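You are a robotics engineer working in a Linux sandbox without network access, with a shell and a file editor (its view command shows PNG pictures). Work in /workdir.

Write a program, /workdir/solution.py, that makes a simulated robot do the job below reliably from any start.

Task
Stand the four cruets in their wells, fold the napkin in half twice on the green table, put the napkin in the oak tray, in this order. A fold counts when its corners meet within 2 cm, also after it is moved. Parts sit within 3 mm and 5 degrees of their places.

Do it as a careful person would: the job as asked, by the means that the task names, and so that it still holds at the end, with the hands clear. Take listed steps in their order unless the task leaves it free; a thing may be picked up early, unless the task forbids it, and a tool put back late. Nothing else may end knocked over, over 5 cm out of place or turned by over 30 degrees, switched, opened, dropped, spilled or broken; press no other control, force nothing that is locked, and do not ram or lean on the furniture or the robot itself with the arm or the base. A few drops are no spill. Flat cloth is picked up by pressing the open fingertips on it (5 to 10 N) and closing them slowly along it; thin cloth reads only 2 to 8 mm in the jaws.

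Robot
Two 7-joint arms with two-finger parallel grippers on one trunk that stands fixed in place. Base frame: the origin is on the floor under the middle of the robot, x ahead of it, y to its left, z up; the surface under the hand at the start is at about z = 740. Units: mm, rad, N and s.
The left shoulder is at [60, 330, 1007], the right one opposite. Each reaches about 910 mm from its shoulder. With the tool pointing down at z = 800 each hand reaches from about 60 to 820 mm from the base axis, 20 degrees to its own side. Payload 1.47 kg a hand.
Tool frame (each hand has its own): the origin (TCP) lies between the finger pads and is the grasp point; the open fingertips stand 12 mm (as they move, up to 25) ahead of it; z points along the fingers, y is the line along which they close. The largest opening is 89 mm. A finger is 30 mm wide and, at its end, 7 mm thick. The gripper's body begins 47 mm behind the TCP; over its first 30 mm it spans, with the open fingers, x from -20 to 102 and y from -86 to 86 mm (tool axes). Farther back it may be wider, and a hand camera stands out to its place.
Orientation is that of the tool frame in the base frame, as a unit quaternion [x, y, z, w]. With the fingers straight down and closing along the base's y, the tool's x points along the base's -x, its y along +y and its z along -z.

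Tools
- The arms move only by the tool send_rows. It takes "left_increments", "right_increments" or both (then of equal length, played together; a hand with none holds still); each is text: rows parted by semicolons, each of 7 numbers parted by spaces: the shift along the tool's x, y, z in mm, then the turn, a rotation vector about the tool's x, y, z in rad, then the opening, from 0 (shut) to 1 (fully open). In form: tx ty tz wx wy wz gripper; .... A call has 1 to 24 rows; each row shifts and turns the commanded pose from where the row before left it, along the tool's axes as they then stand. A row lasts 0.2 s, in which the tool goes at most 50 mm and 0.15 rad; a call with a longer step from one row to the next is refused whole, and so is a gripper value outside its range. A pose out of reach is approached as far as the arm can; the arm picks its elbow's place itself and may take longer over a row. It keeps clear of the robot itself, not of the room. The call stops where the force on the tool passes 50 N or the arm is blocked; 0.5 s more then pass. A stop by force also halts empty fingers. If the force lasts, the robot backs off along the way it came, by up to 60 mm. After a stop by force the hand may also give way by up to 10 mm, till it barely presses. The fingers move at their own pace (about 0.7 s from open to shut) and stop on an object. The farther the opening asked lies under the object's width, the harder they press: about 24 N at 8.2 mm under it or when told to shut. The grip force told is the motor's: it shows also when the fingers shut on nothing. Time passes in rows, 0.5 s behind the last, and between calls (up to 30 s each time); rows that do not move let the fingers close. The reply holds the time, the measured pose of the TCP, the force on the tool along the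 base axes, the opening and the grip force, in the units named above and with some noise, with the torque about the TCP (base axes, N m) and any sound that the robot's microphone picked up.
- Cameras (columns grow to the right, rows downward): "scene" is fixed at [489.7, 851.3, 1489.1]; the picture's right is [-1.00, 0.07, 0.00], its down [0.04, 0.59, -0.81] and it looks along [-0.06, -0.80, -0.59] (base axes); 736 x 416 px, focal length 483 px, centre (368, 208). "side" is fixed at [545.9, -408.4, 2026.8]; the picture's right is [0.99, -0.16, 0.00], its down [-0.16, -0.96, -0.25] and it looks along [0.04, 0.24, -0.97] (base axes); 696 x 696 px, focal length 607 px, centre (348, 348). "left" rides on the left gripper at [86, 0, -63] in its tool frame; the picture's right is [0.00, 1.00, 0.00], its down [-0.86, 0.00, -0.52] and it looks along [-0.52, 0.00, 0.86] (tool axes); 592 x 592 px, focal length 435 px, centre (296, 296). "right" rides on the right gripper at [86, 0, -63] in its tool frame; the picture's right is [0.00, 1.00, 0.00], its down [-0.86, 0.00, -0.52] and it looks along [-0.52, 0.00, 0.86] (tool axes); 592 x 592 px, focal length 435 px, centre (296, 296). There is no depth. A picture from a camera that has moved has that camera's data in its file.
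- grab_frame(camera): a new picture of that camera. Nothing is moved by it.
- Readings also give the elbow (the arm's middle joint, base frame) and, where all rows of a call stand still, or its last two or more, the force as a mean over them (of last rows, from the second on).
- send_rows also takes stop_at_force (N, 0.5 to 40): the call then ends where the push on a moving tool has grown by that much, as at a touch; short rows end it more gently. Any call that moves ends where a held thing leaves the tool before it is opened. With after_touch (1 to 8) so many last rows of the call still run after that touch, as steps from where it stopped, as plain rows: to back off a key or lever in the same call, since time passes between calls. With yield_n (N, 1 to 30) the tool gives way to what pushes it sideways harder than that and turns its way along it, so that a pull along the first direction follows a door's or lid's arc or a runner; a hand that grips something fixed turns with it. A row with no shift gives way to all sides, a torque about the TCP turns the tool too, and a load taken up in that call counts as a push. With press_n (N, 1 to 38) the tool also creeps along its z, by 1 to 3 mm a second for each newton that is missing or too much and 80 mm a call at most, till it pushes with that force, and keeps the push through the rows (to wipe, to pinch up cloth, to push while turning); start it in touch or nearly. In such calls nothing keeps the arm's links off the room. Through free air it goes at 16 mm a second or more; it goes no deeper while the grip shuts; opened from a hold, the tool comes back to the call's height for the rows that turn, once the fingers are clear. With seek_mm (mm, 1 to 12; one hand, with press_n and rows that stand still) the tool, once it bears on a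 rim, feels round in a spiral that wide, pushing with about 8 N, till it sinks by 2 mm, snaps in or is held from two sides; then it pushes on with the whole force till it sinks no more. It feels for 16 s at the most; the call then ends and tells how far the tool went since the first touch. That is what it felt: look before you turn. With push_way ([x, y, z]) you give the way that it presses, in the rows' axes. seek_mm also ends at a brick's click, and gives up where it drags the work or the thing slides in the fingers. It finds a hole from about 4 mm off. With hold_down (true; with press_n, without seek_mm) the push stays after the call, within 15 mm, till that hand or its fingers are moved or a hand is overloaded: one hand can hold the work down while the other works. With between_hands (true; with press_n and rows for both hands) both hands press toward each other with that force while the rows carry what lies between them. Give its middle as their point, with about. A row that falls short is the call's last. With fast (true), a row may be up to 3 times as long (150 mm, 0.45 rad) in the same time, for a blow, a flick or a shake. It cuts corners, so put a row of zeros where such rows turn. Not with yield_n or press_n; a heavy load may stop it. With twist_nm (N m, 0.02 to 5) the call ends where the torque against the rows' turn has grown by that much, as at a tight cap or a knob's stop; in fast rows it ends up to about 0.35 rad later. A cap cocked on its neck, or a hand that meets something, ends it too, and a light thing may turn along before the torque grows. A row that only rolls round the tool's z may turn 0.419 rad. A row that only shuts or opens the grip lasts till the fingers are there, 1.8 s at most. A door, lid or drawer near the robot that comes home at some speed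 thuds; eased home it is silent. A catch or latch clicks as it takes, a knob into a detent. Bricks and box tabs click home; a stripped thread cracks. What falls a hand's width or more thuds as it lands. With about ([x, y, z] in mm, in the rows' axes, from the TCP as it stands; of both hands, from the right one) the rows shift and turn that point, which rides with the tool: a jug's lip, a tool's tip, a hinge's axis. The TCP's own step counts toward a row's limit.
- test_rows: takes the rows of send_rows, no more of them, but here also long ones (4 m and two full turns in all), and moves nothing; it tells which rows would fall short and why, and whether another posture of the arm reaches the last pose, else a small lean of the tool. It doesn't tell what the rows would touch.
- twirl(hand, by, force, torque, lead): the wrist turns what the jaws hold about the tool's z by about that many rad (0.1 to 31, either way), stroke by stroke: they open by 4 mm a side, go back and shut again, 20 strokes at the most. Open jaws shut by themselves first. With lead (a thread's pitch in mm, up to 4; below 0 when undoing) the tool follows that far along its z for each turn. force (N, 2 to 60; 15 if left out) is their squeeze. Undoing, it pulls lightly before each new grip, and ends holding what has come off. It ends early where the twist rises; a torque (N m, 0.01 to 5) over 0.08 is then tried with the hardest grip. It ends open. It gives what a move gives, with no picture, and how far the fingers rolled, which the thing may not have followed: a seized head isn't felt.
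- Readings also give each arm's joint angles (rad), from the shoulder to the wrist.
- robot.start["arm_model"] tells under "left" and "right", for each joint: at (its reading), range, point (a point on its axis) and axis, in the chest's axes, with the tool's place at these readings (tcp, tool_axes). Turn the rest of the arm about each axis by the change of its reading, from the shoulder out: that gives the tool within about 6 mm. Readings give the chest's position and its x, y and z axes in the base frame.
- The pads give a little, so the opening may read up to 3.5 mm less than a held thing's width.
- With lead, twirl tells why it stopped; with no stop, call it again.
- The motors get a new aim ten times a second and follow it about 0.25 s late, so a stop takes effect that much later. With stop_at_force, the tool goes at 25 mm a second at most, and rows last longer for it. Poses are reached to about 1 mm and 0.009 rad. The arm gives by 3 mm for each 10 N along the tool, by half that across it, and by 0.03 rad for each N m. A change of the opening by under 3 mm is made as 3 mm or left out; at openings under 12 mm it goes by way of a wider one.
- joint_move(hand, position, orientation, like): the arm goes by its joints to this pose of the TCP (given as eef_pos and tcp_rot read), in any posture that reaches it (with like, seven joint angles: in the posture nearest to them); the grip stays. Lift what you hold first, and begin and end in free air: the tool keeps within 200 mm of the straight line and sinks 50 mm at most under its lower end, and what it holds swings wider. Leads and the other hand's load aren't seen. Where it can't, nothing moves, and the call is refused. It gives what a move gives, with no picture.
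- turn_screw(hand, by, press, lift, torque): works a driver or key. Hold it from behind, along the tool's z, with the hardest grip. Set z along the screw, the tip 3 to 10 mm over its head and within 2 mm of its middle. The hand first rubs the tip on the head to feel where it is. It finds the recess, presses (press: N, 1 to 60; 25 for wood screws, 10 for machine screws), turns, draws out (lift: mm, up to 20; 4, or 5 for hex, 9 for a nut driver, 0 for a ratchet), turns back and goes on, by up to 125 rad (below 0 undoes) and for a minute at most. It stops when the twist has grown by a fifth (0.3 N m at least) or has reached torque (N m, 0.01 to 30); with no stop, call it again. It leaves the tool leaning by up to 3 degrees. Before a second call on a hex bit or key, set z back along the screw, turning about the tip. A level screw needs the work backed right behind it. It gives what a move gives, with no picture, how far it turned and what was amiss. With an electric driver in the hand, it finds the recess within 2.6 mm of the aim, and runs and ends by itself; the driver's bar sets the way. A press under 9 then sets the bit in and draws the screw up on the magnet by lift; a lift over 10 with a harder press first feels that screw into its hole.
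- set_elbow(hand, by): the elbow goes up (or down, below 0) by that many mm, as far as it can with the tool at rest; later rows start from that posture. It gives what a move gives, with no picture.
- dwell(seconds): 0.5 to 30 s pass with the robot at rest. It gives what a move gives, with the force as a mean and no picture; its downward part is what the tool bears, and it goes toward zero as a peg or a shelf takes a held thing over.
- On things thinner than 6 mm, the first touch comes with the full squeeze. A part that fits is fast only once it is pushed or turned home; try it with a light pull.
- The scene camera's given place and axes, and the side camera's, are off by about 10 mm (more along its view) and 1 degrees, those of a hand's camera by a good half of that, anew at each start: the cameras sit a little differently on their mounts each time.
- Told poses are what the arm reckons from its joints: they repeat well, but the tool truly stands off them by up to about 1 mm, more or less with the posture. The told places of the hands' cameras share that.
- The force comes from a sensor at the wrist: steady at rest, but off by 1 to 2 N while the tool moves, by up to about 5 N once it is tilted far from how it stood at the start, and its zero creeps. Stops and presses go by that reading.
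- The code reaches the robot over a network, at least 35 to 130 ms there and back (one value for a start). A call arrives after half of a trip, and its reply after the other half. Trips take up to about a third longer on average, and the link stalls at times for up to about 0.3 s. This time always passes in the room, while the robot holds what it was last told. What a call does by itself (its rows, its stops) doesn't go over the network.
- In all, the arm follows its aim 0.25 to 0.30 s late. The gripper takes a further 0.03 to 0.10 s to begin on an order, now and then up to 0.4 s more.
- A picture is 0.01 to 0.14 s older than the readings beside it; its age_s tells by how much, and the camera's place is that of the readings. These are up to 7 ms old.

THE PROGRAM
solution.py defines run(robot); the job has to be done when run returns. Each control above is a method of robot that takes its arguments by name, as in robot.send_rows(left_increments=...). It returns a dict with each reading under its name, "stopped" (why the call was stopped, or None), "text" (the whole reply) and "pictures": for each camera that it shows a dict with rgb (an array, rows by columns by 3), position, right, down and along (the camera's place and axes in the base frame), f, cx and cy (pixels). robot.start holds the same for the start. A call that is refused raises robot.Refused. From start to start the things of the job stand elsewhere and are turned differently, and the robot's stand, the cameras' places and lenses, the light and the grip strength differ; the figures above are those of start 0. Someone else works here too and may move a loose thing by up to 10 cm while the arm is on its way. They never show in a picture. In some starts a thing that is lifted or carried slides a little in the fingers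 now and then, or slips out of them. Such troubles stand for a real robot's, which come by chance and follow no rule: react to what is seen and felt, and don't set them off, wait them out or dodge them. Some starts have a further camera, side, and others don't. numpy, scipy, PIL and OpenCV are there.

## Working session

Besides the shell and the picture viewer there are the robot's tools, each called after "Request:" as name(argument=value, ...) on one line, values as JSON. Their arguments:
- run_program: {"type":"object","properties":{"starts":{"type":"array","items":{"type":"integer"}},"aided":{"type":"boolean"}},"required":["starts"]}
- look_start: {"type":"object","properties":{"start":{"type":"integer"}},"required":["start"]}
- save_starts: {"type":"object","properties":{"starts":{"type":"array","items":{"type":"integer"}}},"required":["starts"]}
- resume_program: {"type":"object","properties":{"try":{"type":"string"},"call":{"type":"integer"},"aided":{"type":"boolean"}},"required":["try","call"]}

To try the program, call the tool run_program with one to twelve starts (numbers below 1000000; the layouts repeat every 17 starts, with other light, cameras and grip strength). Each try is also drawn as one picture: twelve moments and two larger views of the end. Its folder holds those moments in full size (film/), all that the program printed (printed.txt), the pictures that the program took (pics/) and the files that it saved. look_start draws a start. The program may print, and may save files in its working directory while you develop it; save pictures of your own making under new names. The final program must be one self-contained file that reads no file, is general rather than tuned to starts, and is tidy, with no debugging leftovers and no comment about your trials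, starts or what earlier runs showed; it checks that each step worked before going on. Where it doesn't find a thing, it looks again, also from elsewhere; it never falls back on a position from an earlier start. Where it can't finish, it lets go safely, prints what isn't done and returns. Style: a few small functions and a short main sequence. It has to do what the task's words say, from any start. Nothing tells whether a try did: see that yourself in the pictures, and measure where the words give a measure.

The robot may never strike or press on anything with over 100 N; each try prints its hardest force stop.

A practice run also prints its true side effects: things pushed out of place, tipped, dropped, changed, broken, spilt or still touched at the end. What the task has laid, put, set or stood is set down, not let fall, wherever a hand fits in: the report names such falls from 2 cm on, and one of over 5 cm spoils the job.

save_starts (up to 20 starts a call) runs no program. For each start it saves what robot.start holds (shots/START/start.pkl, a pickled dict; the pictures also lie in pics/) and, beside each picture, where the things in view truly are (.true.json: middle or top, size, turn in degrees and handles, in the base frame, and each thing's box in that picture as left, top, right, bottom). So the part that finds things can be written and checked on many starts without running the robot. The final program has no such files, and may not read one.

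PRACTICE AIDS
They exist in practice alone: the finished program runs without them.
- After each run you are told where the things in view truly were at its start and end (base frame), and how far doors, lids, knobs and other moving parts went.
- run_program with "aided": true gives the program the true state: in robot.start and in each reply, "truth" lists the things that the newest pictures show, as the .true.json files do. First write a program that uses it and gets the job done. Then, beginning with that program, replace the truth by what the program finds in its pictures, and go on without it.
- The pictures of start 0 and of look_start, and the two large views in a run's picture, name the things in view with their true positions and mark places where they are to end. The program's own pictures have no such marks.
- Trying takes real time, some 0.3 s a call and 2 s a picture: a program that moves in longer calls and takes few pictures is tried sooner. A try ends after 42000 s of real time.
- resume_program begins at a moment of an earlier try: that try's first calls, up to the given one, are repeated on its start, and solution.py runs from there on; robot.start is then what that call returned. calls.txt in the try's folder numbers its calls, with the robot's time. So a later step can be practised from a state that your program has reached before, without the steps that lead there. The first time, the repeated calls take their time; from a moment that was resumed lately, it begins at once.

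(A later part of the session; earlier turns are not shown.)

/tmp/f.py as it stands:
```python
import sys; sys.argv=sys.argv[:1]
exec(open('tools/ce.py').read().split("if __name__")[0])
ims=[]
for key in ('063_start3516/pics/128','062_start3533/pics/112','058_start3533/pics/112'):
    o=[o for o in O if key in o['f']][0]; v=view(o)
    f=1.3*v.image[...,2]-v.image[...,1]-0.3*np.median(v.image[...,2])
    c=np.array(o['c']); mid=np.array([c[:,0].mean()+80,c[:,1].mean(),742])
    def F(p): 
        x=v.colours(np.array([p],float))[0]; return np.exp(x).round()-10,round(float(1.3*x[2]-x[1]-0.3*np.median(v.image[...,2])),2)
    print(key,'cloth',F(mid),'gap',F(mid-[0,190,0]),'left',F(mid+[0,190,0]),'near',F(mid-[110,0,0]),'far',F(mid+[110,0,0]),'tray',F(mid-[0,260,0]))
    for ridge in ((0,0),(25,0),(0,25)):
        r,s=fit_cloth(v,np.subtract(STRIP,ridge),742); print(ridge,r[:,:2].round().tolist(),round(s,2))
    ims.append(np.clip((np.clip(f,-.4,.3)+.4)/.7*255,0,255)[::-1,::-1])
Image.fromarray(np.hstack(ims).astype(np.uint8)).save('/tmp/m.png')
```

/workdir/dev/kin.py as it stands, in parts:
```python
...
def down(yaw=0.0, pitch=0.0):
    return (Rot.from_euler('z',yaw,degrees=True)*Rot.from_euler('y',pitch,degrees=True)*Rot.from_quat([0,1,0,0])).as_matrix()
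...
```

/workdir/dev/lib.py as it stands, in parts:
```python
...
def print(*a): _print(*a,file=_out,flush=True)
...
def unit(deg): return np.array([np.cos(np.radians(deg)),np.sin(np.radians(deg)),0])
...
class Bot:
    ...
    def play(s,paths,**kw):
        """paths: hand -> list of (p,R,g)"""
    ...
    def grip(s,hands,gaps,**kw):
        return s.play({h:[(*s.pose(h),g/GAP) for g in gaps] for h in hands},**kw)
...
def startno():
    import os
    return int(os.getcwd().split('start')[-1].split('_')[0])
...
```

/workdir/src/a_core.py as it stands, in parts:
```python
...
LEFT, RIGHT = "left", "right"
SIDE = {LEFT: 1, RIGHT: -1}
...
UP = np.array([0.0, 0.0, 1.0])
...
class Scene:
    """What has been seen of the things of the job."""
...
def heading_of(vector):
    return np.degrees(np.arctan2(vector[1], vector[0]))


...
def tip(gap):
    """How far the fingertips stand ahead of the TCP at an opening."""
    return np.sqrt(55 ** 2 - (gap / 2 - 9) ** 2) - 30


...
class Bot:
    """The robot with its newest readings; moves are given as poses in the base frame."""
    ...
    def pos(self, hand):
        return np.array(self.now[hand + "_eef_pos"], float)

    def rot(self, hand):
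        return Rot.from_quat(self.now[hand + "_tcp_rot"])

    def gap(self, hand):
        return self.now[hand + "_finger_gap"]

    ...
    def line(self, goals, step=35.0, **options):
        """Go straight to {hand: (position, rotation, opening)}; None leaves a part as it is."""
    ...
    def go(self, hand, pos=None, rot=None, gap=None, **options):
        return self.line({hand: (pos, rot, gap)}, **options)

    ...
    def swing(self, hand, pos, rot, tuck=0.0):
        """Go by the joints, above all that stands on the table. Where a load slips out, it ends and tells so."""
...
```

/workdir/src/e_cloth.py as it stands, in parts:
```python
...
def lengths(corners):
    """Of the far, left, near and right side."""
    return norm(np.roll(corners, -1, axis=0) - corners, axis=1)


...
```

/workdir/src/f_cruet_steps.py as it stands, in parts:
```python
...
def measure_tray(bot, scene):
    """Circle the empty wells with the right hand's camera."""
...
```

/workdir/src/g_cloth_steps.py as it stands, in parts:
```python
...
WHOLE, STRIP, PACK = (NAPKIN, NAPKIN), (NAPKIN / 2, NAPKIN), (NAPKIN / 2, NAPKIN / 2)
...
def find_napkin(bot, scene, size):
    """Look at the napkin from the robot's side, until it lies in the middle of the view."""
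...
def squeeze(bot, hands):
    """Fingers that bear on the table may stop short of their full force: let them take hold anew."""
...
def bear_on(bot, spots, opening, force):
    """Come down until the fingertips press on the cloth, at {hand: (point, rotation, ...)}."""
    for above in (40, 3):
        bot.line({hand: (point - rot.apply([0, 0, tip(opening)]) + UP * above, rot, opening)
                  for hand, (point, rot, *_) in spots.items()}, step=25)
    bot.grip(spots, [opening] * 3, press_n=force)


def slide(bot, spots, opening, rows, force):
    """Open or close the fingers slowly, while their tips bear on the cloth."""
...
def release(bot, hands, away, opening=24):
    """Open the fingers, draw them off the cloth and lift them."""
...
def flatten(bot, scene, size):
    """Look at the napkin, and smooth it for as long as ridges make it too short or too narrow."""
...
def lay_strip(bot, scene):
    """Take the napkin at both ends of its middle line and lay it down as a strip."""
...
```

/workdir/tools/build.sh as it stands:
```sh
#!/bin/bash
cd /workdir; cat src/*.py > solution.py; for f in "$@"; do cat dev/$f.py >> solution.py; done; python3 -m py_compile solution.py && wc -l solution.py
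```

```bash
cd /workdir && cat > tools/c2.py <<'EOF'
import glob,re,sys
for d in sorted(glob.glob('runs/%s*'%sys.argv[1])):
    o=[]
    for l in open(d+'/log.txt'):
        if l.startswith('V '): o.append(re.sub(r'^V |TRUE pairs| top.*|corners.*','',l.strip()))
        elif 'smooth SM' in l: o.append('SM')
        elif ' spot_cloth ' in l:
            m=re.search(r'TRUE pairs (\d+) (\d+) all (\d+)',l)
            if m and int(m[3])<400: o.append('[%s %s %s]'%m.groups())
        elif 'Stopped' in l or 'Error' in l: o.append(l.strip()[:50])
    print(d[-4:],' '.join(o))
EOF
python3 tools/c2.py 065
```

```text
3516 op 48 [2 2 338] l 3.0@20 r 1.9@17 [3 4 333] l 3.3@20 r 3.7@20 [10 51 52] Stopped the corners of the second fold do not meet
3518 op 36 SM [3 6 341] l 2.9@21 r 2.1@20 [3 14 337] l 3.2@17 r 2.1@22 [9 5 337] l 2.9@21 r 2.1@19 [1 17 339] l 3.2@15 r 2.1@22 [2 15 339] l 3.2@14 r 2.1@22 [11 43 336] Stopped the fingers do not get hold of both layers
3521 op 48 [2 2 338] l 2.8@21 r 3.9@21 [10 1 11]  r 3.7@21 [7 2 7] done  7 2 all 7
3523 op 36 [2 3 338] l 3.2@21 r 1.9@20 [2 12 337] l 2.7@20 r 1.9@17 [5 8 337] l 3.5@15 r 1.9@21 [3 12 336] l 2.7@22 r 1.9@22 [10 3 335] l 3.2@15 r 1.9@22 [10 5 335] Stopped the fingers do not get hold of both layers
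3525 op 48 [2 1 338] l 2.9@28 r 3.9@28 [9 1 10]  r 3.6@17 [2 1 4] done  2 1 all 4
3527 op 48 [3 2 338] l 2.9@20 r 2.5@18 [5 5 329] l 3.2@20 r 11.9@20 [5 6 328] l 2.9@21 r 11.9@20 [12 2 333] l 3.2@15 r 12.2@20 [11 2 334] l 2.9@20 r 13.0@21 [13 2 334] Stopped the fingers do not get hold of both layers
3528 op 36 [2 2 339] l 2.7@27 r 4.1@21 [9 2 10]  r 3.1@27 [5 1 6] done  5 1 all 6
3530 op 48 [3 2 339] l 2.8@27 r 3.9@28 [9 2 12]  r 3.1@27 [2 1 6] done  2 1 all 6
3533 op 36 [3 1 338] l 2.6@23 r 2.0@19 [1 13 338] l 3.3@19 r 2.0@27 [7 9 338] l 2.6@23 r 2.3@18 [2 4 326] SM [2 4 337] l 1.7@27 [2 4 329] SM [2 2 336] l 2.3@22 [2 3 327] SM [2 2 337] Stopped the fingers do not get hold of both layers
3535 op 48 SM [5 7 342] l 2.7@18 r 1.9@21 [3 2 323] l 2.7@27 r 1.9@27 [7 48 332] SM [7 35 343] l 2.7@28 r 9.7@22 [7 31 338] l 2.7@28 r 11.6@26 [6 31 337] l 2.7@28 r 11.6@27 [3 31 337] Stopped the fingers do not get hold of both layers
3538 op 36 [3 1 338] l 2.9@23 r 2.9@19 [8 2 14]  r 3.5@19 [3 2 6] done  3 2 all 6
3540 op 36 [1 3 337] l 3.2@21 r 1.9@21 [1 5 331] l 3.2@21 r 3.8@15 [16 3 16]  r 3.5@21 [7 2 7] done  7 2 all 7
```

```bash
cd /workdir && ls dev; for f in dev/e2[0-9].py dev/e3[0-5].py; do echo "-- $f: $(grep -E "^(VAR|V|P|VARS|CASES) ?=|VAR\b.*=" $f | cut -c1-220 | head -2)"; done; ls runs | cut -c1-3 | uniq -c | awk '{printf "%s:%s ",$2,$1}'
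```

```text
base.py
c1.py
clear.py
e1.py
e10.py
e11.py
e12.py
e13.py
e14.py
e15.py
e16.py
e17.py
e18.py
e19.py
e2.py
e20.py
e21.py
e22.py
e23.py
e24.py
e25.py
e26.py
e27.py
e28.py
e29.py
e3.py
e30.py
e31.py
e32.py
e33.py
e34.py
e35.py
e36.py
e37.py
e38.py
e4.py
e5.py
e6.py
e7.py
e8.py
e9.py
kin.py
lib.py
log.py
old_spread.txt
t_bad.py
t_cal.py
t_col.py
t_det.py
t_det2.py
t_el.py
t_end.py
t_fall.py
t_fall2.py
t_gap.py
t_hand.py
t_hold.py
t_in.py
t_in2.py
t_left.py
t_miss.py
t_nap.py
t_nap0.py
t_ov.py
t_ov2.py
t_ov3.py
t_post.py
t_prof.py
t_prof2.py
t_prof3.py
t_relay.py
t_rim.py
t_rim2.py
t_sink.py
t_sw.py
t_sw2.py
t_sw3.py
t_sw4.py
t_take.py
t_tuck.py
t_wood.py
v.py
wellfit.py
-- dev/e20.py: 
-- dev/e21.py: 
-- dev/e22.py: 
-- dev/e23.py: 
-- dev/e24.py: 
-- dev/e25.py: 
-- dev/e26.py: 
-- dev/e27.py: 
-- dev/e28.py: 
-- dev/e29.py: 
-- dev/e30.py: 
-- dev/e31.py: 
-- dev/e32.py: 
-- dev/e33.py: 
-- dev/e34.py: 
-- dev/e35.py: 
002:1 003:1 004:1 005:3 006:4 007:12 008:12 009:12 010:12 011:12 012:12 013:12 014:8 015:12 016:12 017:12 018:12 019:12 020:8 021:8 022:2 023:6 024:6 025:12 026:1 027:1 028:1 029:1 030:12 031:12 033:10 034:12 035:1 036:1 037:1 038:1 039:12 040:12 041:12 042:12 043:1 044:1 045:12 046:1 047:12 048:1 049:1 050:1 051:12 052:1 053:1 054:1 055:1 056:1 057:1 058:12 059:1 060:1 061:1 062:12 063:12 064:12 065:12 
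```

```bash
cd /workdir && grep -E "\['pinch'\]|\['bear_on'\]|\['squeeze'\]" runs/065_start3535/all.txt | sed -E 's/ el \[[^]]*\] q \[[^]]*\]//g' | sed -n 6,22p | cut -c1-170; echo; grep -E "\['pinch'\]|\['bear_on'\]|\['squeeze'\]" runs/065_start3530/all.txt | sed -E 's/ el \[[^]]*\] q \[[^]]*\]//g' | sed -n 6,13p | cut -c1-170; sed -n 48,56p runs/065_start3530/calls.txt | cut -c1-200
```

```text
49 71.1 ['bear_on'] send_rows l [567.1, 205.5, 764.5] F [-0.5, 0.2, 6.7] gap 46.4 0.7 r [589.5, -76.2, 764.4] F [-1.4, -0.6, 6.1] gap 46.4 1.1
50 80.6 ['pinch'] send_rows l [567.6, 205.4, 765.7] F [0.5, -0.7, 6.0] gap 1.9 28.6 r [590.3, -76.0, 765.7] F [-1.0, -0.8, 5.8] gap 1.9 27.4
51 82.2 ['pinch'] send_rows l [566.2, 205.9, 779.5] F [0.5, -0.1, -0.1] gap 1.9 27.9 r [589.2, -76.6, 779.1] F [-0.4, 0.0, 0.0] gap 1.9 27.3
69 113.9 ['bear_on'] send_rows l [593.8, 9.4, 806.5] F [0.5, -0.5, 0.3] gap 48.3 0.1 r [455.6, 7.5, 807.6] F [-0.5, 0.4, 0.2] gap 48.9 0.1
70 115.0 ['bear_on'] send_rows l [593.9, 9.8, 769.8] F [0.1, -0.3, 0.5] gap 48.3 0.1 r [454.9, 8.3, 769.0] F [-0.4, 0.1, 0.0] gap 48.9 0.0
71 116.8 ['bear_on'] send_rows l [593.6, 9.1, 766.0] F [-1.0, 1.1, 8.0] gap 48.9 1.4 r [458.3, 9.8, 766.9] F [-0.4, -0.1, 7.6] gap 48.3 1.5
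72 131.1 ['pinch'] send_rows l [594.0, 8.9, 767.5] F [-1.3, 0.9, 9.7] gap 4.1 7.6 r [457.7, 10.1, 769.0] F [-0.2, 0.2, 7.9] gap 3.2 4.0
73 133.1 ['squeeze'] send_rows l [594.0, 9.0, 767.6] F [0.6, -0.3, 2.2] gap 2.7 18.5 r [457.6, 10.0, 769.2] F [-0.5, 0.1, 0.9] gap 1.9 21.4
74 135.6 ['pinch'] send_rows l [592.5, 9.1, 780.0] F [0.7, 0.1, -0.1] gap 2.7 18.6 r [457.0, 8.6, 781.7] F [-0.4, -0.1, -0.3] gap 1.9 21.4
75 136.8 ['pinch'] send_rows l [593.6, 8.3, 767.6] F [-1.1, 1.0, 8.1] gap 2.7 18.4 r [457.9, 9.3, 768.8] F [-1.3, -1.0, 7.8] gap 1.9 21.5
76 137.8 ['pinch'] send_rows l [593.6, 8.3, 767.6] F [-0.4, 0.9, 6.7] gap 2.7 18.4 r [457.4, 9.0, 768.9] F [-0.1, 0.4, 4.9] gap 1.9 21.7
77 146.3 ['pinch'] send_rows l [593.4, 8.1, 764.9] F [-0.4, -0.1, 5.9] gap 52.4 0.1 r [458.1, 9.4, 765.8] F [-0.9, 0.3, 4.9] gap 52.4 0.2
96 175.4 ['bear_on'] send_rows l [589.5, 9.1, 806.5] F [0.3, -0.2, 0.2] gap 47.5 0.0 r [455.8, 5.4, 806.6] F [-0.4, 0.1, 0.3] gap 48.9 0.0
97 176.4 ['bear_on'] send_rows l [587.9, 9.9, 769.0] F [0.2, -0.5, 0.5] gap 47.5 0.0 r [456.6, 6.2, 770.2] F [-0.4, 0.2, 0.4] gap 48.9 0.0
98 178.2 ['bear_on'] send_rows l [587.4, 9.1, 766.3] F [-1.1, 0.4, 7.7] gap 48.1 1.1 r [459.1, 7.2, 767.5] F [-1.0, -0.6, 6.9] gap 47.5 1.0
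99 187.2 ['pinch'] send_rows l [587.7, 8.5, 768.0] F [-0.4, -0.8, 8.2] gap 3.2 27.6 r [460.3, 6.9, 769.1] F [0.7, -1.1, 7.7] gap 3.5 6.3
100 189.2 ['squeeze'] send_rows r [460.7, 7.3, 769.4] F [0.5, 0.0, 2.5] gap 1.9 28.3

55 95.4 ['bear_on'] send_rows l [574.7, 8.7, 806.5] F [0.0, -0.5, 0.1] gap 47.9 0.0 r [436.9, 8.1, 806.8] F [0.0, -0.1, 0.4] gap 48.7 0.0
56 97.3 ['bear_on'] send_rows l [573.3, 8.9, 769.9] F [0.0, -0.4, 0.4] gap 47.9 0.1 r [436.0, 8.2, 769.8] F [-0.1, -0.2, 0.4] gap 48.7 0.0
57 99.0 ['bear_on'] send_rows l [572.8, 7.5, 765.6] F [-0.6, 0.9, 7.8] gap 48.4 1.1 r [438.0, 10.0, 767.3] F [-0.1, 0.2, 6.8] gap 47.6 0.6
58 107.3 ['pinch'] send_rows l [573.1, 6.4, 767.7] F [-0.5, -0.6, 7.1] gap 2.8 27.5 r [438.7, 10.0, 768.7] F [-0.2, -0.3, 8.3] gap 3.9 27.9
59 109.0 ['pinch'] send_rows l [572.8, 8.8, 780.2] F [0.0, -0.2, 0.1] gap 2.8 27.8 r [437.3, 8.0, 782.6] F [0.2, 0.0, 0.3] gap 3.9 28.2
79 142.4 ['bear_on'] send_rows r [504.5, -45.0, 807.2] F [-0.1, -0.1, 0.2] gap 49.6 0.1
80 143.4 ['bear_on'] send_rows r [504.1, -44.4, 769.9] F [-0.2, -0.1, 0.2] gap 49.6 0.0
81 144.7 ['bear_on'] send_rows r [505.8, -41.4, 763.8] F [-1.8, 1.9, 10.0] gap 50.7 2.3
48 82.8 s joint_move
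49 84.2 s joint_move
50 86.1 s joint_move
51 88.1 s joint_move
52 90.1 s joint_move
53 91.2 s joint_move
54 94.0 s send_rows
55 95.4 s send_rows
56 97.3 s send_rows
```

```bash
cd /workdir && cat > dev/e39.py <<'EOF'

from PIL import Image
STARTS=[3516,3518,3521,3523,3527,3540,3525,3528,3530,3533,3535,3538]
def _true(bot,tag=None):
    r=bot.robot.grab_frame(camera='right')
    if tag: Image.fromarray(np.asarray(r['pictures']['right']['rgb'],np.uint8)).save('pk_%s_right.png'%tag)
    t=[t for t in r['truth'] if t['name']=='napkin']
    return np.array(t[0]['own_corners']) if t else np.full((4,3),np.nan)

def _pinch2(bot,scene,i,lean=14,F=16,op=48,rows=6,inset=22):
    far_right, far_left, near_left, near_right = scene.napkin
    yaw = heading_of(far_left + near_left - far_right - near_right) - 90
    middle, half = scene.napkin.mean(axis=0), np.mean(lengths(scene.napkin)[1::2]) / 2
    u=unit(yaw); v=unit(yaw+90)
    far, near = middle + u * (half - 18) + UP * 1.8 + v*(0.14*F), middle - u * (half - inset) + UP * (15*np.sin(np.radians(lean))-1.1) - v*(0.15*F)
    spots = {LEFT: (far, down(yaw + 180, 10, yaw + 180), 0), RIGHT: (near, down(yaw, lean, yaw), 0)}
    c=np.array(K['napkin']['own_corners'])
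    pro=((c[2]-c[1])@u,(c[3]-c[0])@u); edge=(c[0]+c[1])@u/2
    bot.swing(LEFT, far + [30, 200, 190], down(yaw + 180), -180)
    bot.swing(RIGHT, near + UP * 130, down(yaw), -35)
    bot.go(LEFT, far + UP * 130)
    rec={}; b=bot
    bear_on(bot,spots,op,F)
    rec['corner']=(b.pos(RIGHT)+b.rot(RIGHT).apply([15,0,tip(op)]))@u-edge
    rec['side']=[b.pos(RIGHT)@v-(c[0]+c[1])@v/2,b.pos(RIGHT)@v-(c[2]+c[3])@v/2,b.pos(LEFT)@v-c.mean(0)@v]
    t0=bot.now['time_s']
    slide(bot,spots,0,rows,F); dt=bot.now['time_s']-t0
    squeeze(bot,spots)
    d=(_true(bot)-c)@v*[1,-1,-1,1]
    bot.play({hand: [(bot.pos(hand) + UP * 18, bot.rot(hand), 0)] * 5 for hand in spots})
    rec['g']=[(b.gap(x),round(b.now[x+'_grasp_force'])) for x in SIDE]; _true(b,'a%d'%i)
    print('PINCH',json.dumps(dict(i=i,v=[inset,lean,F,op,rows],pro=np.round(pro).tolist(),corner=round(rec['corner'],1),side=np.round(rec['side']).tolist(),g=rec['g'],d=np.round(d).tolist(),dt=round(dt,1))))
    bot.line({hand: (bot.pos(hand) - UP * 17, None, None) for hand in spots}, step=6)
    bot.grip(spots, [0, 0], press_n=10)
    slide(bot, spots, op + 10, 3, 10)
    release(bot, spots, UP * 40, op + 10)
    bot.go(LEFT, bot.pos(LEFT) + [0, 350, 30])

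def _run(robot):
    k=STARTS.index(startno())
    bot,scene=Bot(robot),Scene(); measure_tray(bot,scene)
    try:
        flatten(bot,scene,WHOLE)
        if not lay_strip(bot,scene): print('V nostrip'); return
        for i in range(NT):
            flatten(bot,scene,STRIP)
            _pinch2(bot,scene,i,**VAR[(i+k)%len(VAR)])
        find_napkin(bot,scene,STRIP)
    except Failed as e: print('Stopped',e)
EOF
cat > dev/v.py <<'EOF'
NT=6
VAR=[dict(),dict(rows=1),dict(F=28,rows=3),dict(lean=26,inset=20),dict(F=8,rows=1),dict(rows=3)]
EOF
cat > tools/pv2.py <<'EOF'
import glob,json,sys,collections,numpy as np
T=collections.defaultdict(list)
for d in sorted(sum([glob.glob('runs/%s*'%p) for p in sys.argv[1:]],[])):
    for l in open(d+'/log.txt'):
        if l.startswith('PINCH {'):
            r=json.loads(l[6:]); r['s']=d[-2:]; T[tuple(r['v'])].append(r)
        elif 'Stopped' in l or 'Error' in l: print(d,l.strip()[:100])
for v,rs in sorted(T.items()):
    D=np.array([r['d'] for r in rs]); top=D[:,:2].sum(1); low=D[:,2:].sum(1)
    print(v,'ok %d/%d'%(sum(r['g'][1][0]>=2.8 for r in rs),len(rs)),'top %.0f low %.0f'%(np.nanmedian(top),np.nanmedian(low)),'dt %.1f'%np.median([r['dt'] for r in rs]),'c %.0f side %.0f'%(np.median([r['corner'] for r in rs]),np.median([r['side'][0] for r in rs])))
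    print('    '+' | '.join('%s.%d %.1f %.0f/%.0f'%(r['s'],r['i'],r['g'][1][0],sum(r['d'][:2]),sum(r['d'][2:])) for r in sorted(rs,key=lambda r:r['i'])))
EOF
tools/build.sh log e39 v
```

```text
1340 solution.py
```

Request:
run_program(starts=[3516,3518,3521,3523,3527,3540,3525,3528,3530,3533,3535,3538], aided=true)

```text
start 3516: the program ran to its end; ended at 197 s after 118 calls; force stops 0; side effects: tt napkin is still touched; picture: runs/066_start3516/film.png
truly, at the start (base frame, mm): salt shaker middle [550.0, 281.0, 771.0], turned -129.0 degrees; pepper shaker middle [653.0, 342.0, 773.0], turned 91.0 degrees; vinegar cruet middle [408.0, 330.0, 785.0], turned 124.0 degrees; oil cruet middle [737.0, 279.0, 785.0], turned -90.0 degrees; napkin middle [521.0, 6.0, 741.0], its own corners [[701.0, -150.0, 741.0], [675.0, 186.0, 741.0], [341.0, 160.0, 741.0], [363.0, -170.0, 741.0]], 100% lying open; green table top [695.0, -33.0, 740.0], turned 90.0 degrees; oak tray top [474.0, -330.0, 748.0], turned 90.0 degrees; oak tray middle [510.0, -330.0, 752.0], turned -90.0 degrees
truly, at the end (base frame, mm): salt shaker middle [550.0, 281.0, 771.0], turned -129.0 degrees; pepper shaker middle [653.0, 342.0, 773.0], turned 91.0 degrees; vinegar cruet middle [408.0, 330.0, 785.0], turned 124.0 degrees; oil cruet middle [737.0, 279.0, 785.0], turned -90.0 degrees; napkin middle [506.0, 13.0, 742.0], its own corners [[413.0, -127.0, 741.0], [437.0, 169.0, 741.0], [435.0, 168.0, 741.0], [413.0, -126.0, 741.0]], 46% lying open; green table top [695.0, -33.0, 740.0], turned 90.0 degrees; oak tray top [474.0, -330.0, 748.0], turned 90.0 degrees; oak tray middle [510.0, -330.0, 752.0], turned -90.0 degrees; tray leaflet middle [841.0,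 -302.0, 873.0], turned -93.0 degrees

start 3518: the program ran to its end; ended at 174 s after 109 calls; force stops 0; side effects: tt napkin is still touched; picture: runs/066_start3518/film.png
truly, at the start (base frame, mm): salt shaker middle [389.0, 217.0, 771.0], turned 177.0 degrees; pepper shaker middle [458.0, 300.0, 773.0], turned -67.0 degrees; vinegar cruet middle [601.0, 383.0, 785.0], turned -100.0 degrees; oil cruet middle [683.0, 265.0, 785.0], turned 56.0 degrees; napkin middle [578.0, 68.0, 742.0], its own corners [[768.0, -73.0, 741.0], [723.0, 249.0, 741.0], [390.0, 204.0, 740.0], [432.0, -116.0, 741.0]], 98% lying open; green table top [745.0, -33.0, 740.0], turned 90.0 degrees; oak tray top [524.0, -330.0, 748.0], turned 90.0 degrees; oak tray middle [560.0, -330.0, 752.0], turned -90.0 degrees
truly, at the end (base frame, mm): salt shaker middle [389.0, 217.0, 771.0], turned 177.0 degrees; pepper shaker middle [458.0, 300.0, 773.0], turned -67.0 degrees; vinegar cruet middle [601.0, 383.0, 785.0], turned -100.0 degrees; oil cruet middle [683.0, 265.0, 785.0], turned 56.0 degrees; napkin middle [526.0, 10.0, 743.0], its own corners [[438.0, -126.0, 741.0], [449.0, 152.0, 741.0], [447.0, 154.0, 741.0], [437.0, -122.0, 741.0]], 43% lying open; green table top [745.0, -33.0, 740.0], turned 90.0 degrees; oak tray top [524.0, -330.0, 748.0], turned 90.0 degrees; oak tray middle [560.0, -330.0, 752.0], turned -90.0 degrees; tray leaflet middle [978.0, -222.0, 873.0], turned -94.0 degrees

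start 3521: the program ran to its end; ended at 372 s after 217 calls; force stops 0; side effects: none; picture: runs/066_start3521/film.png
truly, at the start (base frame, mm): salt shaker middle [296.0, 328.0, 771.0], turned -48.0 degrees; pepper shaker middle [296.0, 390.0, 773.0], turned -177.0 degrees; vinegar cruet middle [480.0, 376.0, 785.0], turned 64.0 degrees; oil cruet middle [706.0, 302.0, 785.0], turned 84.0 degrees; napkin middle [445.0, 82.0, 741.0], its own corners [[636.0, -60.0, 741.0], [586.0, 273.0, 741.0], [254.0, 222.0, 741.0], [300.0, -105.0, 741.0]], 100% lying open; green table top [595.0, 17.0, 740.0], turned 90.0 degrees; oak tray top [374.0, -280.0, 748.0], turned 90.0 degrees; oak tray middle [410.0, -280.0, 752.0], turned -90.0 degrees
truly, at the end (base frame, mm): salt shaker middle [296.0, 328.0, 771.0], turned -48.0 degrees; pepper shaker middle [296.0, 390.0, 773.0], turned -177.0 degrees; vinegar cruet middle [480.0, 376.0, 785.0], turned 64.0 degrees; oil cruet middle [706.0, 302.0, 785.0], turned 84.0 degrees; napkin middle [511.0, 51.0, 741.0], its own corners [[410.0, -107.0, 741.0], [454.0, 226.0, 741.0], [454.0, 226.0, 742.0], [403.0, -90.0, 741.0]], 51% lying open; green table top [595.0, 17.0, 740.0], turned 90.0 degrees; oak tray top [374.0, -280.0, 748.0], turned 90.0 degrees

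start 3523: the program ran to its end; ended at 366 s after 210 calls; force stops 0; side effects: tt napkin is still touched; picture: runs/066_start3523/film.png
truly, at the start (base frame, mm): salt shaker middle [575.0, 254.0, 771.0], turned 114.0 degrees; pepper shaker middle [456.0, 369.0, 773.0], turned 58.0 degrees; vinegar cruet middle [427.0, 229.0, 785.0], turned -125.0 degrees; oil cruet middle [605.0, 356.0, 785.0], turned -62.0 degrees; napkin middle [563.0, 6.0, 741.0], its own corners [[766.0, -120.0, 741.0], [689.0, 205.0, 741.0], [362.0, 130.0, 741.0], [435.0, -193.0, 741.0]], 100% lying open; green table top [745.0, -33.0, 740.0], turned 90.0 degrees; oak tray top [524.0, -330.0, 748.0], turned 90.0 degrees; oak tray middle [560.0, -330.0, 752.0], turned -90.0 degrees
truly, at the end (base frame, mm): salt shaker middle [575.0, 254.0, 771.0], turned 114.0 degrees; pepper shaker middle [456.0, 369.0, 773.0], turned 58.0 degrees; vinegar cruet middle [427.0, 229.0, 785.0], turned -125.0 degrees; oil cruet middle [605.0, 356.0, 785.0], turned -62.0 degrees; napkin middle [532.0, 14.0, 742.0], its own corners [[445.0, -133.0, 741.0], [465.0, 169.0, 741.0], [461.0, 164.0, 741.0], [445.0, -111.0, 741.0]], 45% lying open; green table top [745.0, -33.0, 740.0], turned 90.0 degrees; oak tray top [524.0, -330.0, 748.0], turned 90.0 degrees; oak tray middle [560.0, -330.0, 752.0], turned -90.0 degrees; tray leaflet middle [968.0, -187.0, 873.0], turned -73.0 degrees

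start 3527: the program ran to its end; ended at 284 s after 172 calls; force stops 0; side effects: tt napkin is still touched; picture: runs/066_start3527/film.png
truly, at the start (base frame, mm): salt shaker middle [315.0, 330.0, 771.0], turned -113.0 degrees; pepper shaker middle [484.0, 406.0, 773.0], turned 5.0 degrees; vinegar cruet middle [437.0, 273.0, 785.0], turned 61.0 degrees; oil cruet middle [549.0, 380.0, 785.0], turned -164.0 degrees; napkin middle [428.0, 4.0, 741.0], its own corners [[613.0, -146.0, 741.0], [577.0, 188.0, 741.0], [243.0, 152.0, 741.0], [275.0, -177.0, 741.0]], 100% lying open; green table top [595.0, -33.0, 740.0], turned 90.0 degrees; oak tray middle [410.0, -330.0, 752.0], turned -90.0 degrees; tray leaflet middle [802.0, -276.0, 873.0], turned -79.0 degrees
truly, at the end (base frame, mm): salt shaker middle [315.0, 330.0, 771.0], turned -113.0 degrees; pepper shaker middle [484.0, 406.0, 773.0], turned 5.0 degrees; vinegar cruet middle [437.0, 273.0, 785.0], turned 61.0 degrees; oil cruet middle [549.0, 380.0, 785.0], turned -164.0 degrees; napkin middle [503.0, 5.0, 742.0], its own corners [[408.0, -133.0, 741.0], [429.0, 154.0, 741.0], [431.0, 156.0, 741.0], [406.0, -120.0, 742.0]], 45% lying open; oak tray middle [410.0, -330.0, 752.0], turned -90.0 degrees; tray leaflet middle [802.0, -276.0, 873.0], turned -79.0 degrees

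start 3540: the program ran to its end; ended at 401 s after 229 calls; force stops 0; side effects: none; picture: runs/066_start3540/film.png
truly, at the start (base frame, mm): salt shaker middle [575.0, 254.0, 771.0], turned 114.0 degrees; pepper shaker middle [456.0, 369.0, 773.0], turned 58.0 degrees; vinegar cruet middle [427.0, 229.0, 785.0], turned -125.0 degrees; oil cruet middle [605.0, 356.0, 785.0], turned -62.0 degrees; napkin middle [563.0, 6.0, 741.0], its own corners [[766.0, -120.0, 741.0], [689.0, 205.0, 741.0], [362.0, 130.0, 741.0], [435.0, -193.0, 741.0]], 100% lying open; green table top [745.0, -33.0, 740.0], turned 90.0 degrees; oak tray top [524.0, -330.0, 748.0], turned 90.0 degrees; oak tray middle [560.0, -330.0, 752.0], turned -90.0 degrees
truly, at the end (base frame, mm): salt shaker middle [575.0, 254.0, 771.0], turned 114.0 degrees; pepper shaker middle [456.0, 369.0, 773.0], turned 58.0 degrees; vinegar cruet middle [427.0, 229.0, 785.0], turned -125.0 degrees; oil cruet middle [605.0, 356.0, 785.0], turned -62.0 degrees; napkin middle [529.0, 4.0, 741.0], its own corners [[430.0, -153.0, 741.0], [466.0, 174.0, 741.0], [466.0, 177.0, 741.0], [431.0, -138.0, 742.0]], 50% lying open; green table top [745.0, -33.0, 740.0], turned 90.0 degrees; oak tray top [524.0, -330.0, 748.0], turned 90.0 degrees

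start 3525: the program ran to its end; ended at 394 s after 224 calls; force stops 0; side effects: none; picture: runs/066_start3525/film.png
truly, at the start (base frame, mm): salt shaker middle [663.0, 227.0, 771.0], turned 57.0 degrees; pepper shaker middle [487.0, 255.0, 773.0], turned 172.0 degrees; vinegar cruet middle [361.0, 366.0, 785.0], turned -7.0 degrees; oil cruet middle [251.0, 401.0, 785.0], turned -129.0 degrees; napkin middle [408.0, 55.0, 741.0], its own corners [[592.0, -96.0, 741.0], [558.0, 238.0, 741.0], [224.0, 204.0, 741.0], [254.0, -125.0, 741.0]], 100% lying open; green table top [595.0, -33.0, 740.0], turned 90.0 degrees; oak tray top [374.0, -330.0, 748.0], turned 90.0 degrees; oak tray middle [410.0, -330.0, 752.0], turned -90.0 degrees; tray leaflet middle [780.0, -297.0, 873.0], turned -95.0 degrees
truly, at the end (base frame, mm): salt shaker middle [663.0, 227.0, 771.0], turned 57.0 degrees; pepper shaker middle [487.0, 255.0, 773.0], turned 172.0 degrees; vinegar cruet middle [361.0, 366.0, 785.0], turned -7.0 degrees; oil cruet middle [251.0, 401.0, 785.0], turned -129.0 degrees; napkin middle [505.0, 11.0, 742.0], its own corners [[425.0, -153.0, 741.0], [427.0, 182.0, 741.0], [416.0, 166.0, 741.0], [425.0, -148.0, 742.0]], 51% lying open; green table top [595.0, -33.0, 740.0], turned 90.0 degrees; oak tray top [374.0, -330.0, 748.0], turned 90.0 degrees

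start 3528: the program ran to its end; ended at 371 s after 217 calls; force stops 0; side effects: none; picture: runs/066_start3528/film.png
truly, at the start (base frame, mm): salt shaker middle [593.0, 268.0, 771.0], turned 111.0 degrees; pepper shaker middle [343.0, 316.0, 773.0], turned -168.0 degrees; vinegar cruet middle [490.0, 387.0, 785.0], turned 0.0 degrees; oil cruet middle [766.0, 340.0, 785.0], turned -51.0 degrees; napkin middle [447.0, 63.0, 741.0], its own corners [[642.0, -75.0, 741.0], [583.0, 256.0, 741.0], [254.0, 198.0, 741.0], [307.0, -129.0, 741.0]], 100% lying open; green table top [645.0, -33.0, 740.0], turned 90.0 degrees; oak tray top [424.0, -330.0, 748.0], turned 90.0 degrees; oak tray middle [460.0, -330.0, 752.0], turned -90.0 degrees
truly, at the end (base frame, mm): salt shaker middle [593.0, 268.0, 771.0], turned 111.0 degrees; pepper shaker middle [343.0, 316.0, 773.0], turned -168.0 degrees; vinegar cruet middle [490.0, 387.0, 785.0], turned 0.0 degrees; oil cruet middle [766.0, 340.0, 785.0], turned -51.0 degrees; napkin middle [506.0, 13.0, 741.0], its own corners [[416.0, -151.0, 741.0], [433.0, 182.0, 741.0], [434.0, 182.0, 742.0], [414.0, -139.0, 742.0]], 51% lying open; green table top [645.0, -33.0, 740.0], turned 90.0 degrees; oak tray top [424.0, -330.0, 748.0], turned 90.0 degrees

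start 3530: the program ran to its end; ended at 374 s after 221 calls; force stops 0; side effects: none; picture: runs/066_start3530/film.png
truly, at the start (base frame, mm): salt shaker middle [424.0, 228.0, 771.0], turned 151.0 degrees; pepper shaker middle [724.0, 218.0, 773.0], turned 13.0 degrees; vinegar cruet middle [520.0, 232.0, 785.0], turned 95.0 degrees; oil cruet middle [713.0, 292.0, 785.0], turned -131.0 degrees; napkin middle [518.0, 11.0, 741.0], its own corners [[707.0, -134.0, 741.0], [661.0, 200.0, 741.0], [329.0, 154.0, 741.0], [371.0, -174.0, 741.0]], 100% lying open; green table top [695.0, -33.0, 740.0], turned 90.0 degrees; oak tray top [474.0, -330.0, 748.0], turned 90.0 degrees; oak tray middle [510.0, -330.0, 752.0], turned -90.0 degrees
truly, at the end (base frame, mm): salt shaker middle [424.0, 228.0, 771.0], turned 151.0 degrees; pepper shaker middle [724.0, 218.0, 773.0], turned 13.0 degrees; vinegar cruet middle [520.0, 232.0, 785.0], turned 95.0 degrees; oil cruet middle [713.0, 292.0, 785.0], turned -131.0 degrees; napkin middle [510.0, 8.0, 741.0], its own corners [[421.0, -156.0, 741.0], [438.0, 177.0, 741.0], [437.0, 176.0, 741.0], [420.0, -145.0, 742.0]], 51% lying open; green table top [695.0, -33.0, 740.0], turned 90.0 degrees; oak tray top [474.0, -330.0, 748.0], turned 90.0 degrees

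start 3533: the program ran to its end; ended at 380 s after 219 calls; force stops 0; side effects: none; picture: runs/066_start3533/film.png
truly, at the start (base frame, mm): salt shaker middle [550.0, 281.0, 771.0], turned -129.0 degrees; pepper shaker middle [653.0, 342.0, 773.0], turned 91.0 degrees; vinegar cruet middle [408.0, 330.0, 785.0], turned 124.0 degrees; oil cruet middle [737.0, 279.0, 785.0], turned -90.0 degrees; napkin middle [521.0, 6.0, 741.0], its own corners [[701.0, -150.0, 741.0], [675.0, 186.0, 741.0], [341.0, 160.0, 741.0], [363.0, -170.0, 741.0]], 100% lying open; green table top [695.0, -33.0, 740.0], turned 90.0 degrees; oak tray top [474.0, -330.0, 748.0], turned 90.0 degrees; oak tray middle [510.0, -330.0, 752.0], turned -90.0 degrees; tray leaflet middle [841.0, -302.0, 873.0], turned -93.0 degrees
truly, at the end (base frame, mm): salt shaker middle [550.0, 281.0, 771.0], turned -129.0 degrees; pepper shaker middle [653.0, 342.0, 773.0], turned 91.0 degrees; vinegar cruet middle [408.0, 330.0, 785.0], turned 124.0 degrees; oil cruet middle [737.0, 279.0, 785.0], turned -90.0 degrees; napkin middle [507.0, 19.0, 741.0], its own corners [[405.0, -136.0, 741.0], [450.0, 195.0, 741.0], [450.0, 196.0, 742.0], [406.0, -129.0, 742.0]], 51% lying open; green table top [695.0, -33.0, 740.0], turned 90.0 degrees; oak tray top [474.0, -330.0, 748.0], turned 90.0 degrees

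start 3535: the program ran to its end; ended at 413 s after 235 calls; force stops 0; side effects: none; picture: runs/066_start3535/film.png
truly, at the start (base frame, mm): salt shaker middle [389.0, 217.0, 771.0], turned 177.0 degrees; pepper shaker middle [458.0, 300.0, 773.0], turned -67.0 degrees; vinegar cruet middle [601.0, 382.0, 785.0], turned -100.0 degrees; oil cruet middle [683.0, 264.0, 785.0], turned 56.0 degrees; napkin middle [578.0, 68.0, 742.0], its own corners [[768.0, -73.0, 741.0], [723.0, 249.0, 741.0], [390.0, 204.0, 740.0], [432.0, -116.0, 741.0]], 98% lying open; green table top [745.0, -33.0, 740.0], turned 90.0 degrees; oak tray top [524.0, -330.0, 748.0], turned 90.0 degrees; oak tray middle [560.0, -330.0, 752.0], turned -90.0 degrees
truly, at the end (base frame, mm): salt shaker middle [389.0, 217.0, 771.0], turned 177.0 degrees; pepper shaker middle [458.0, 300.0, 773.0], turned -67.0 degrees; vinegar cruet middle [601.0, 382.0, 785.0], turned -100.0 degrees; oil cruet middle [683.0, 264.0, 785.0], turned 56.0 degrees; napkin middle [526.0, 5.0, 741.0], its own corners [[449.0, -163.0, 741.0], [440.0, 168.0, 741.0], [438.0, 159.0, 741.0], [445.0, -144.0, 741.0]], 51% lying open; green table top [745.0, -33.0, 740.0], turned 90.0 degrees; oak tray top [524.0, -330.0, 748.0], turned 90.0 degrees

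start 3538: the program ran to its end; ended at 366 s after 216 calls; force stops 0; side effects: none; picture: runs/066_start3538/film.png
truly, at the start (base frame, mm): salt shaker middle [296.0, 328.0, 771.0], turned -48.0 degrees; pepper shaker middle [296.0, 390.0, 773.0], turned -177.0 degrees; vinegar cruet middle [480.0, 376.0, 785.0], turned 64.0 degrees; oil cruet middle [706.0, 302.0, 785.0], turned 84.0 degrees; napkin middle [445.0, 82.0, 741.0], its own corners [[636.0, -60.0, 741.0], [586.0, 273.0, 741.0], [254.0, 222.0, 741.0], [300.0, -105.0, 741.0]], 100% lying open; green table top [595.0, 17.0, 740.0], turned 90.0 degrees; oak tray top [374.0, -280.0, 748.0], turned 90.0 degrees; oak tray middle [410.0, -280.0, 752.0], turned -90.0 degrees
truly, at the end (base frame, mm): salt shaker middle [296.0, 328.0, 771.0], turned -48.0 degrees; pepper shaker middle [296.0, 390.0, 773.0], turned -177.0 degrees; vinegar cruet middle [480.0, 376.0, 785.0], turned 64.0 degrees; oil cruet middle [706.0, 302.0, 785.0], turned 84.0 degrees; napkin middle [514.0, 51.0, 741.0], its own corners [[418.0, -107.0, 741.0], [451.0, 226.0, 741.0], [448.0, 223.0, 741.0], [418.0, -102.0, 742.0]], 51% lying open; green table top [595.0, 17.0, 740.0], turned 90.0 degrees; oak tray top [374.0, -280.0, 748.0], turned 90.0 degrees
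```

```bash
cd /workdir && python3 tools/pv2.py 066 | cut -c1-330; tail -5 runs/066_start3516/log.txt | cut -c1-200
```

```text
(20, 26, 16, 48, 6) ok 7/9 top 39 low 49 dt 7.2 c 14 side 0
    23.0 2.7 43/51 | 33.0 3.6 37/58 | 21.1 3.7 39/42 | 30.1 3.6 38/52 | 28.2 2.7 44/45 | 25.3 3.6 41/56 | 38.4 12.3 36/39 | 40.4 3.8 33/46 | 35.5 3.2 41/49
(22, 14, 8, 48, 1) ok 10/10 top 32 low 33 dt 1.6 c 10 side -0
    27.0 4.3 32/33 | 35.0 3.5 36/37 | 23.1 3.2 43/64 | 33.1 4.0 30/28 | 21.2 3.7 35/33 | 30.2 3.6 30/26 | 28.3 12.2 31/31 | 25.4 3.6 30/27 | 38.5 4.0 33/36 | 40.5 2.9 39/33
(22, 14, 16, 48, 1) ok 11/12 top 37 low 40 dt 1.6 c 11 side -0
    18.0 2.5 37/41 | 28.0 4.1 35/35 | 16.1 4.4 38/47 | 25.1 3.9 38/56 | 38.2 4.0 37/40 | 40.2 3.8 29/29 | 27.3 4.0 38/41 | 35.3 4.3 34/31 | 23.4 3.5 46/58 | 33.4 3.6 30/28 | 21.5 3.7 37/46 | 30.5 3.1 29/26
(22, 14, 16, 48, 3) ok 10/10 top 34 low 34 dt 6.8 c 11 side 0
    38.0 3.5 34/34 | 40.0 4.5 33/33 | 27.1 4.0 41/43 | 35.1 3.5 41/67 | 23.2 12.4 31/34 | 33.2 4.0 49/59 | 21.3 3.7 38/51 | 30.3 3.6 32/31 | 28.4 12.9 35/34 | 25.5 3.6 32/25
(22, 14, 16, 48, 6) ok 11/11 top 34 low 35 dt 3.6 c 12 side 1
    16.0 3.7 34/33 | 25.0 3.9 48/47 | 38.1 4.0 30/29 | 40.1 3.8 31/30 | 27.2 11.5 39/42 | 35.2 3.5 32/28 | 23.3 3.5 31/25 | 33.3 11.9 31/36 | 21.4 12.9 38/37 | 30.4 3.6 35/45 | 28.5 12.9 35/35
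(22, 14, 28, 48, 3) ok 8/8 top 40 low 54 dt 7.3 c 14 side 1
    21.0 3.7 40/42 | 30.0 3.6 44/59 | 28.1 3.1 37/55 | 25.2 3.1 44/50 | 38.3 3.5 48/55 | 40.3 3.5 37/58 | 35.4 3.5 39/54 | 33.5 11.9 36/42
Refused: 1.0889 is not a number from 0 to 1

END real 405 t 196.8 TRUE pairs 7 4 all 335 top 748 [[419, -155], [428, 180], [426, 177], [416, -149]]
```

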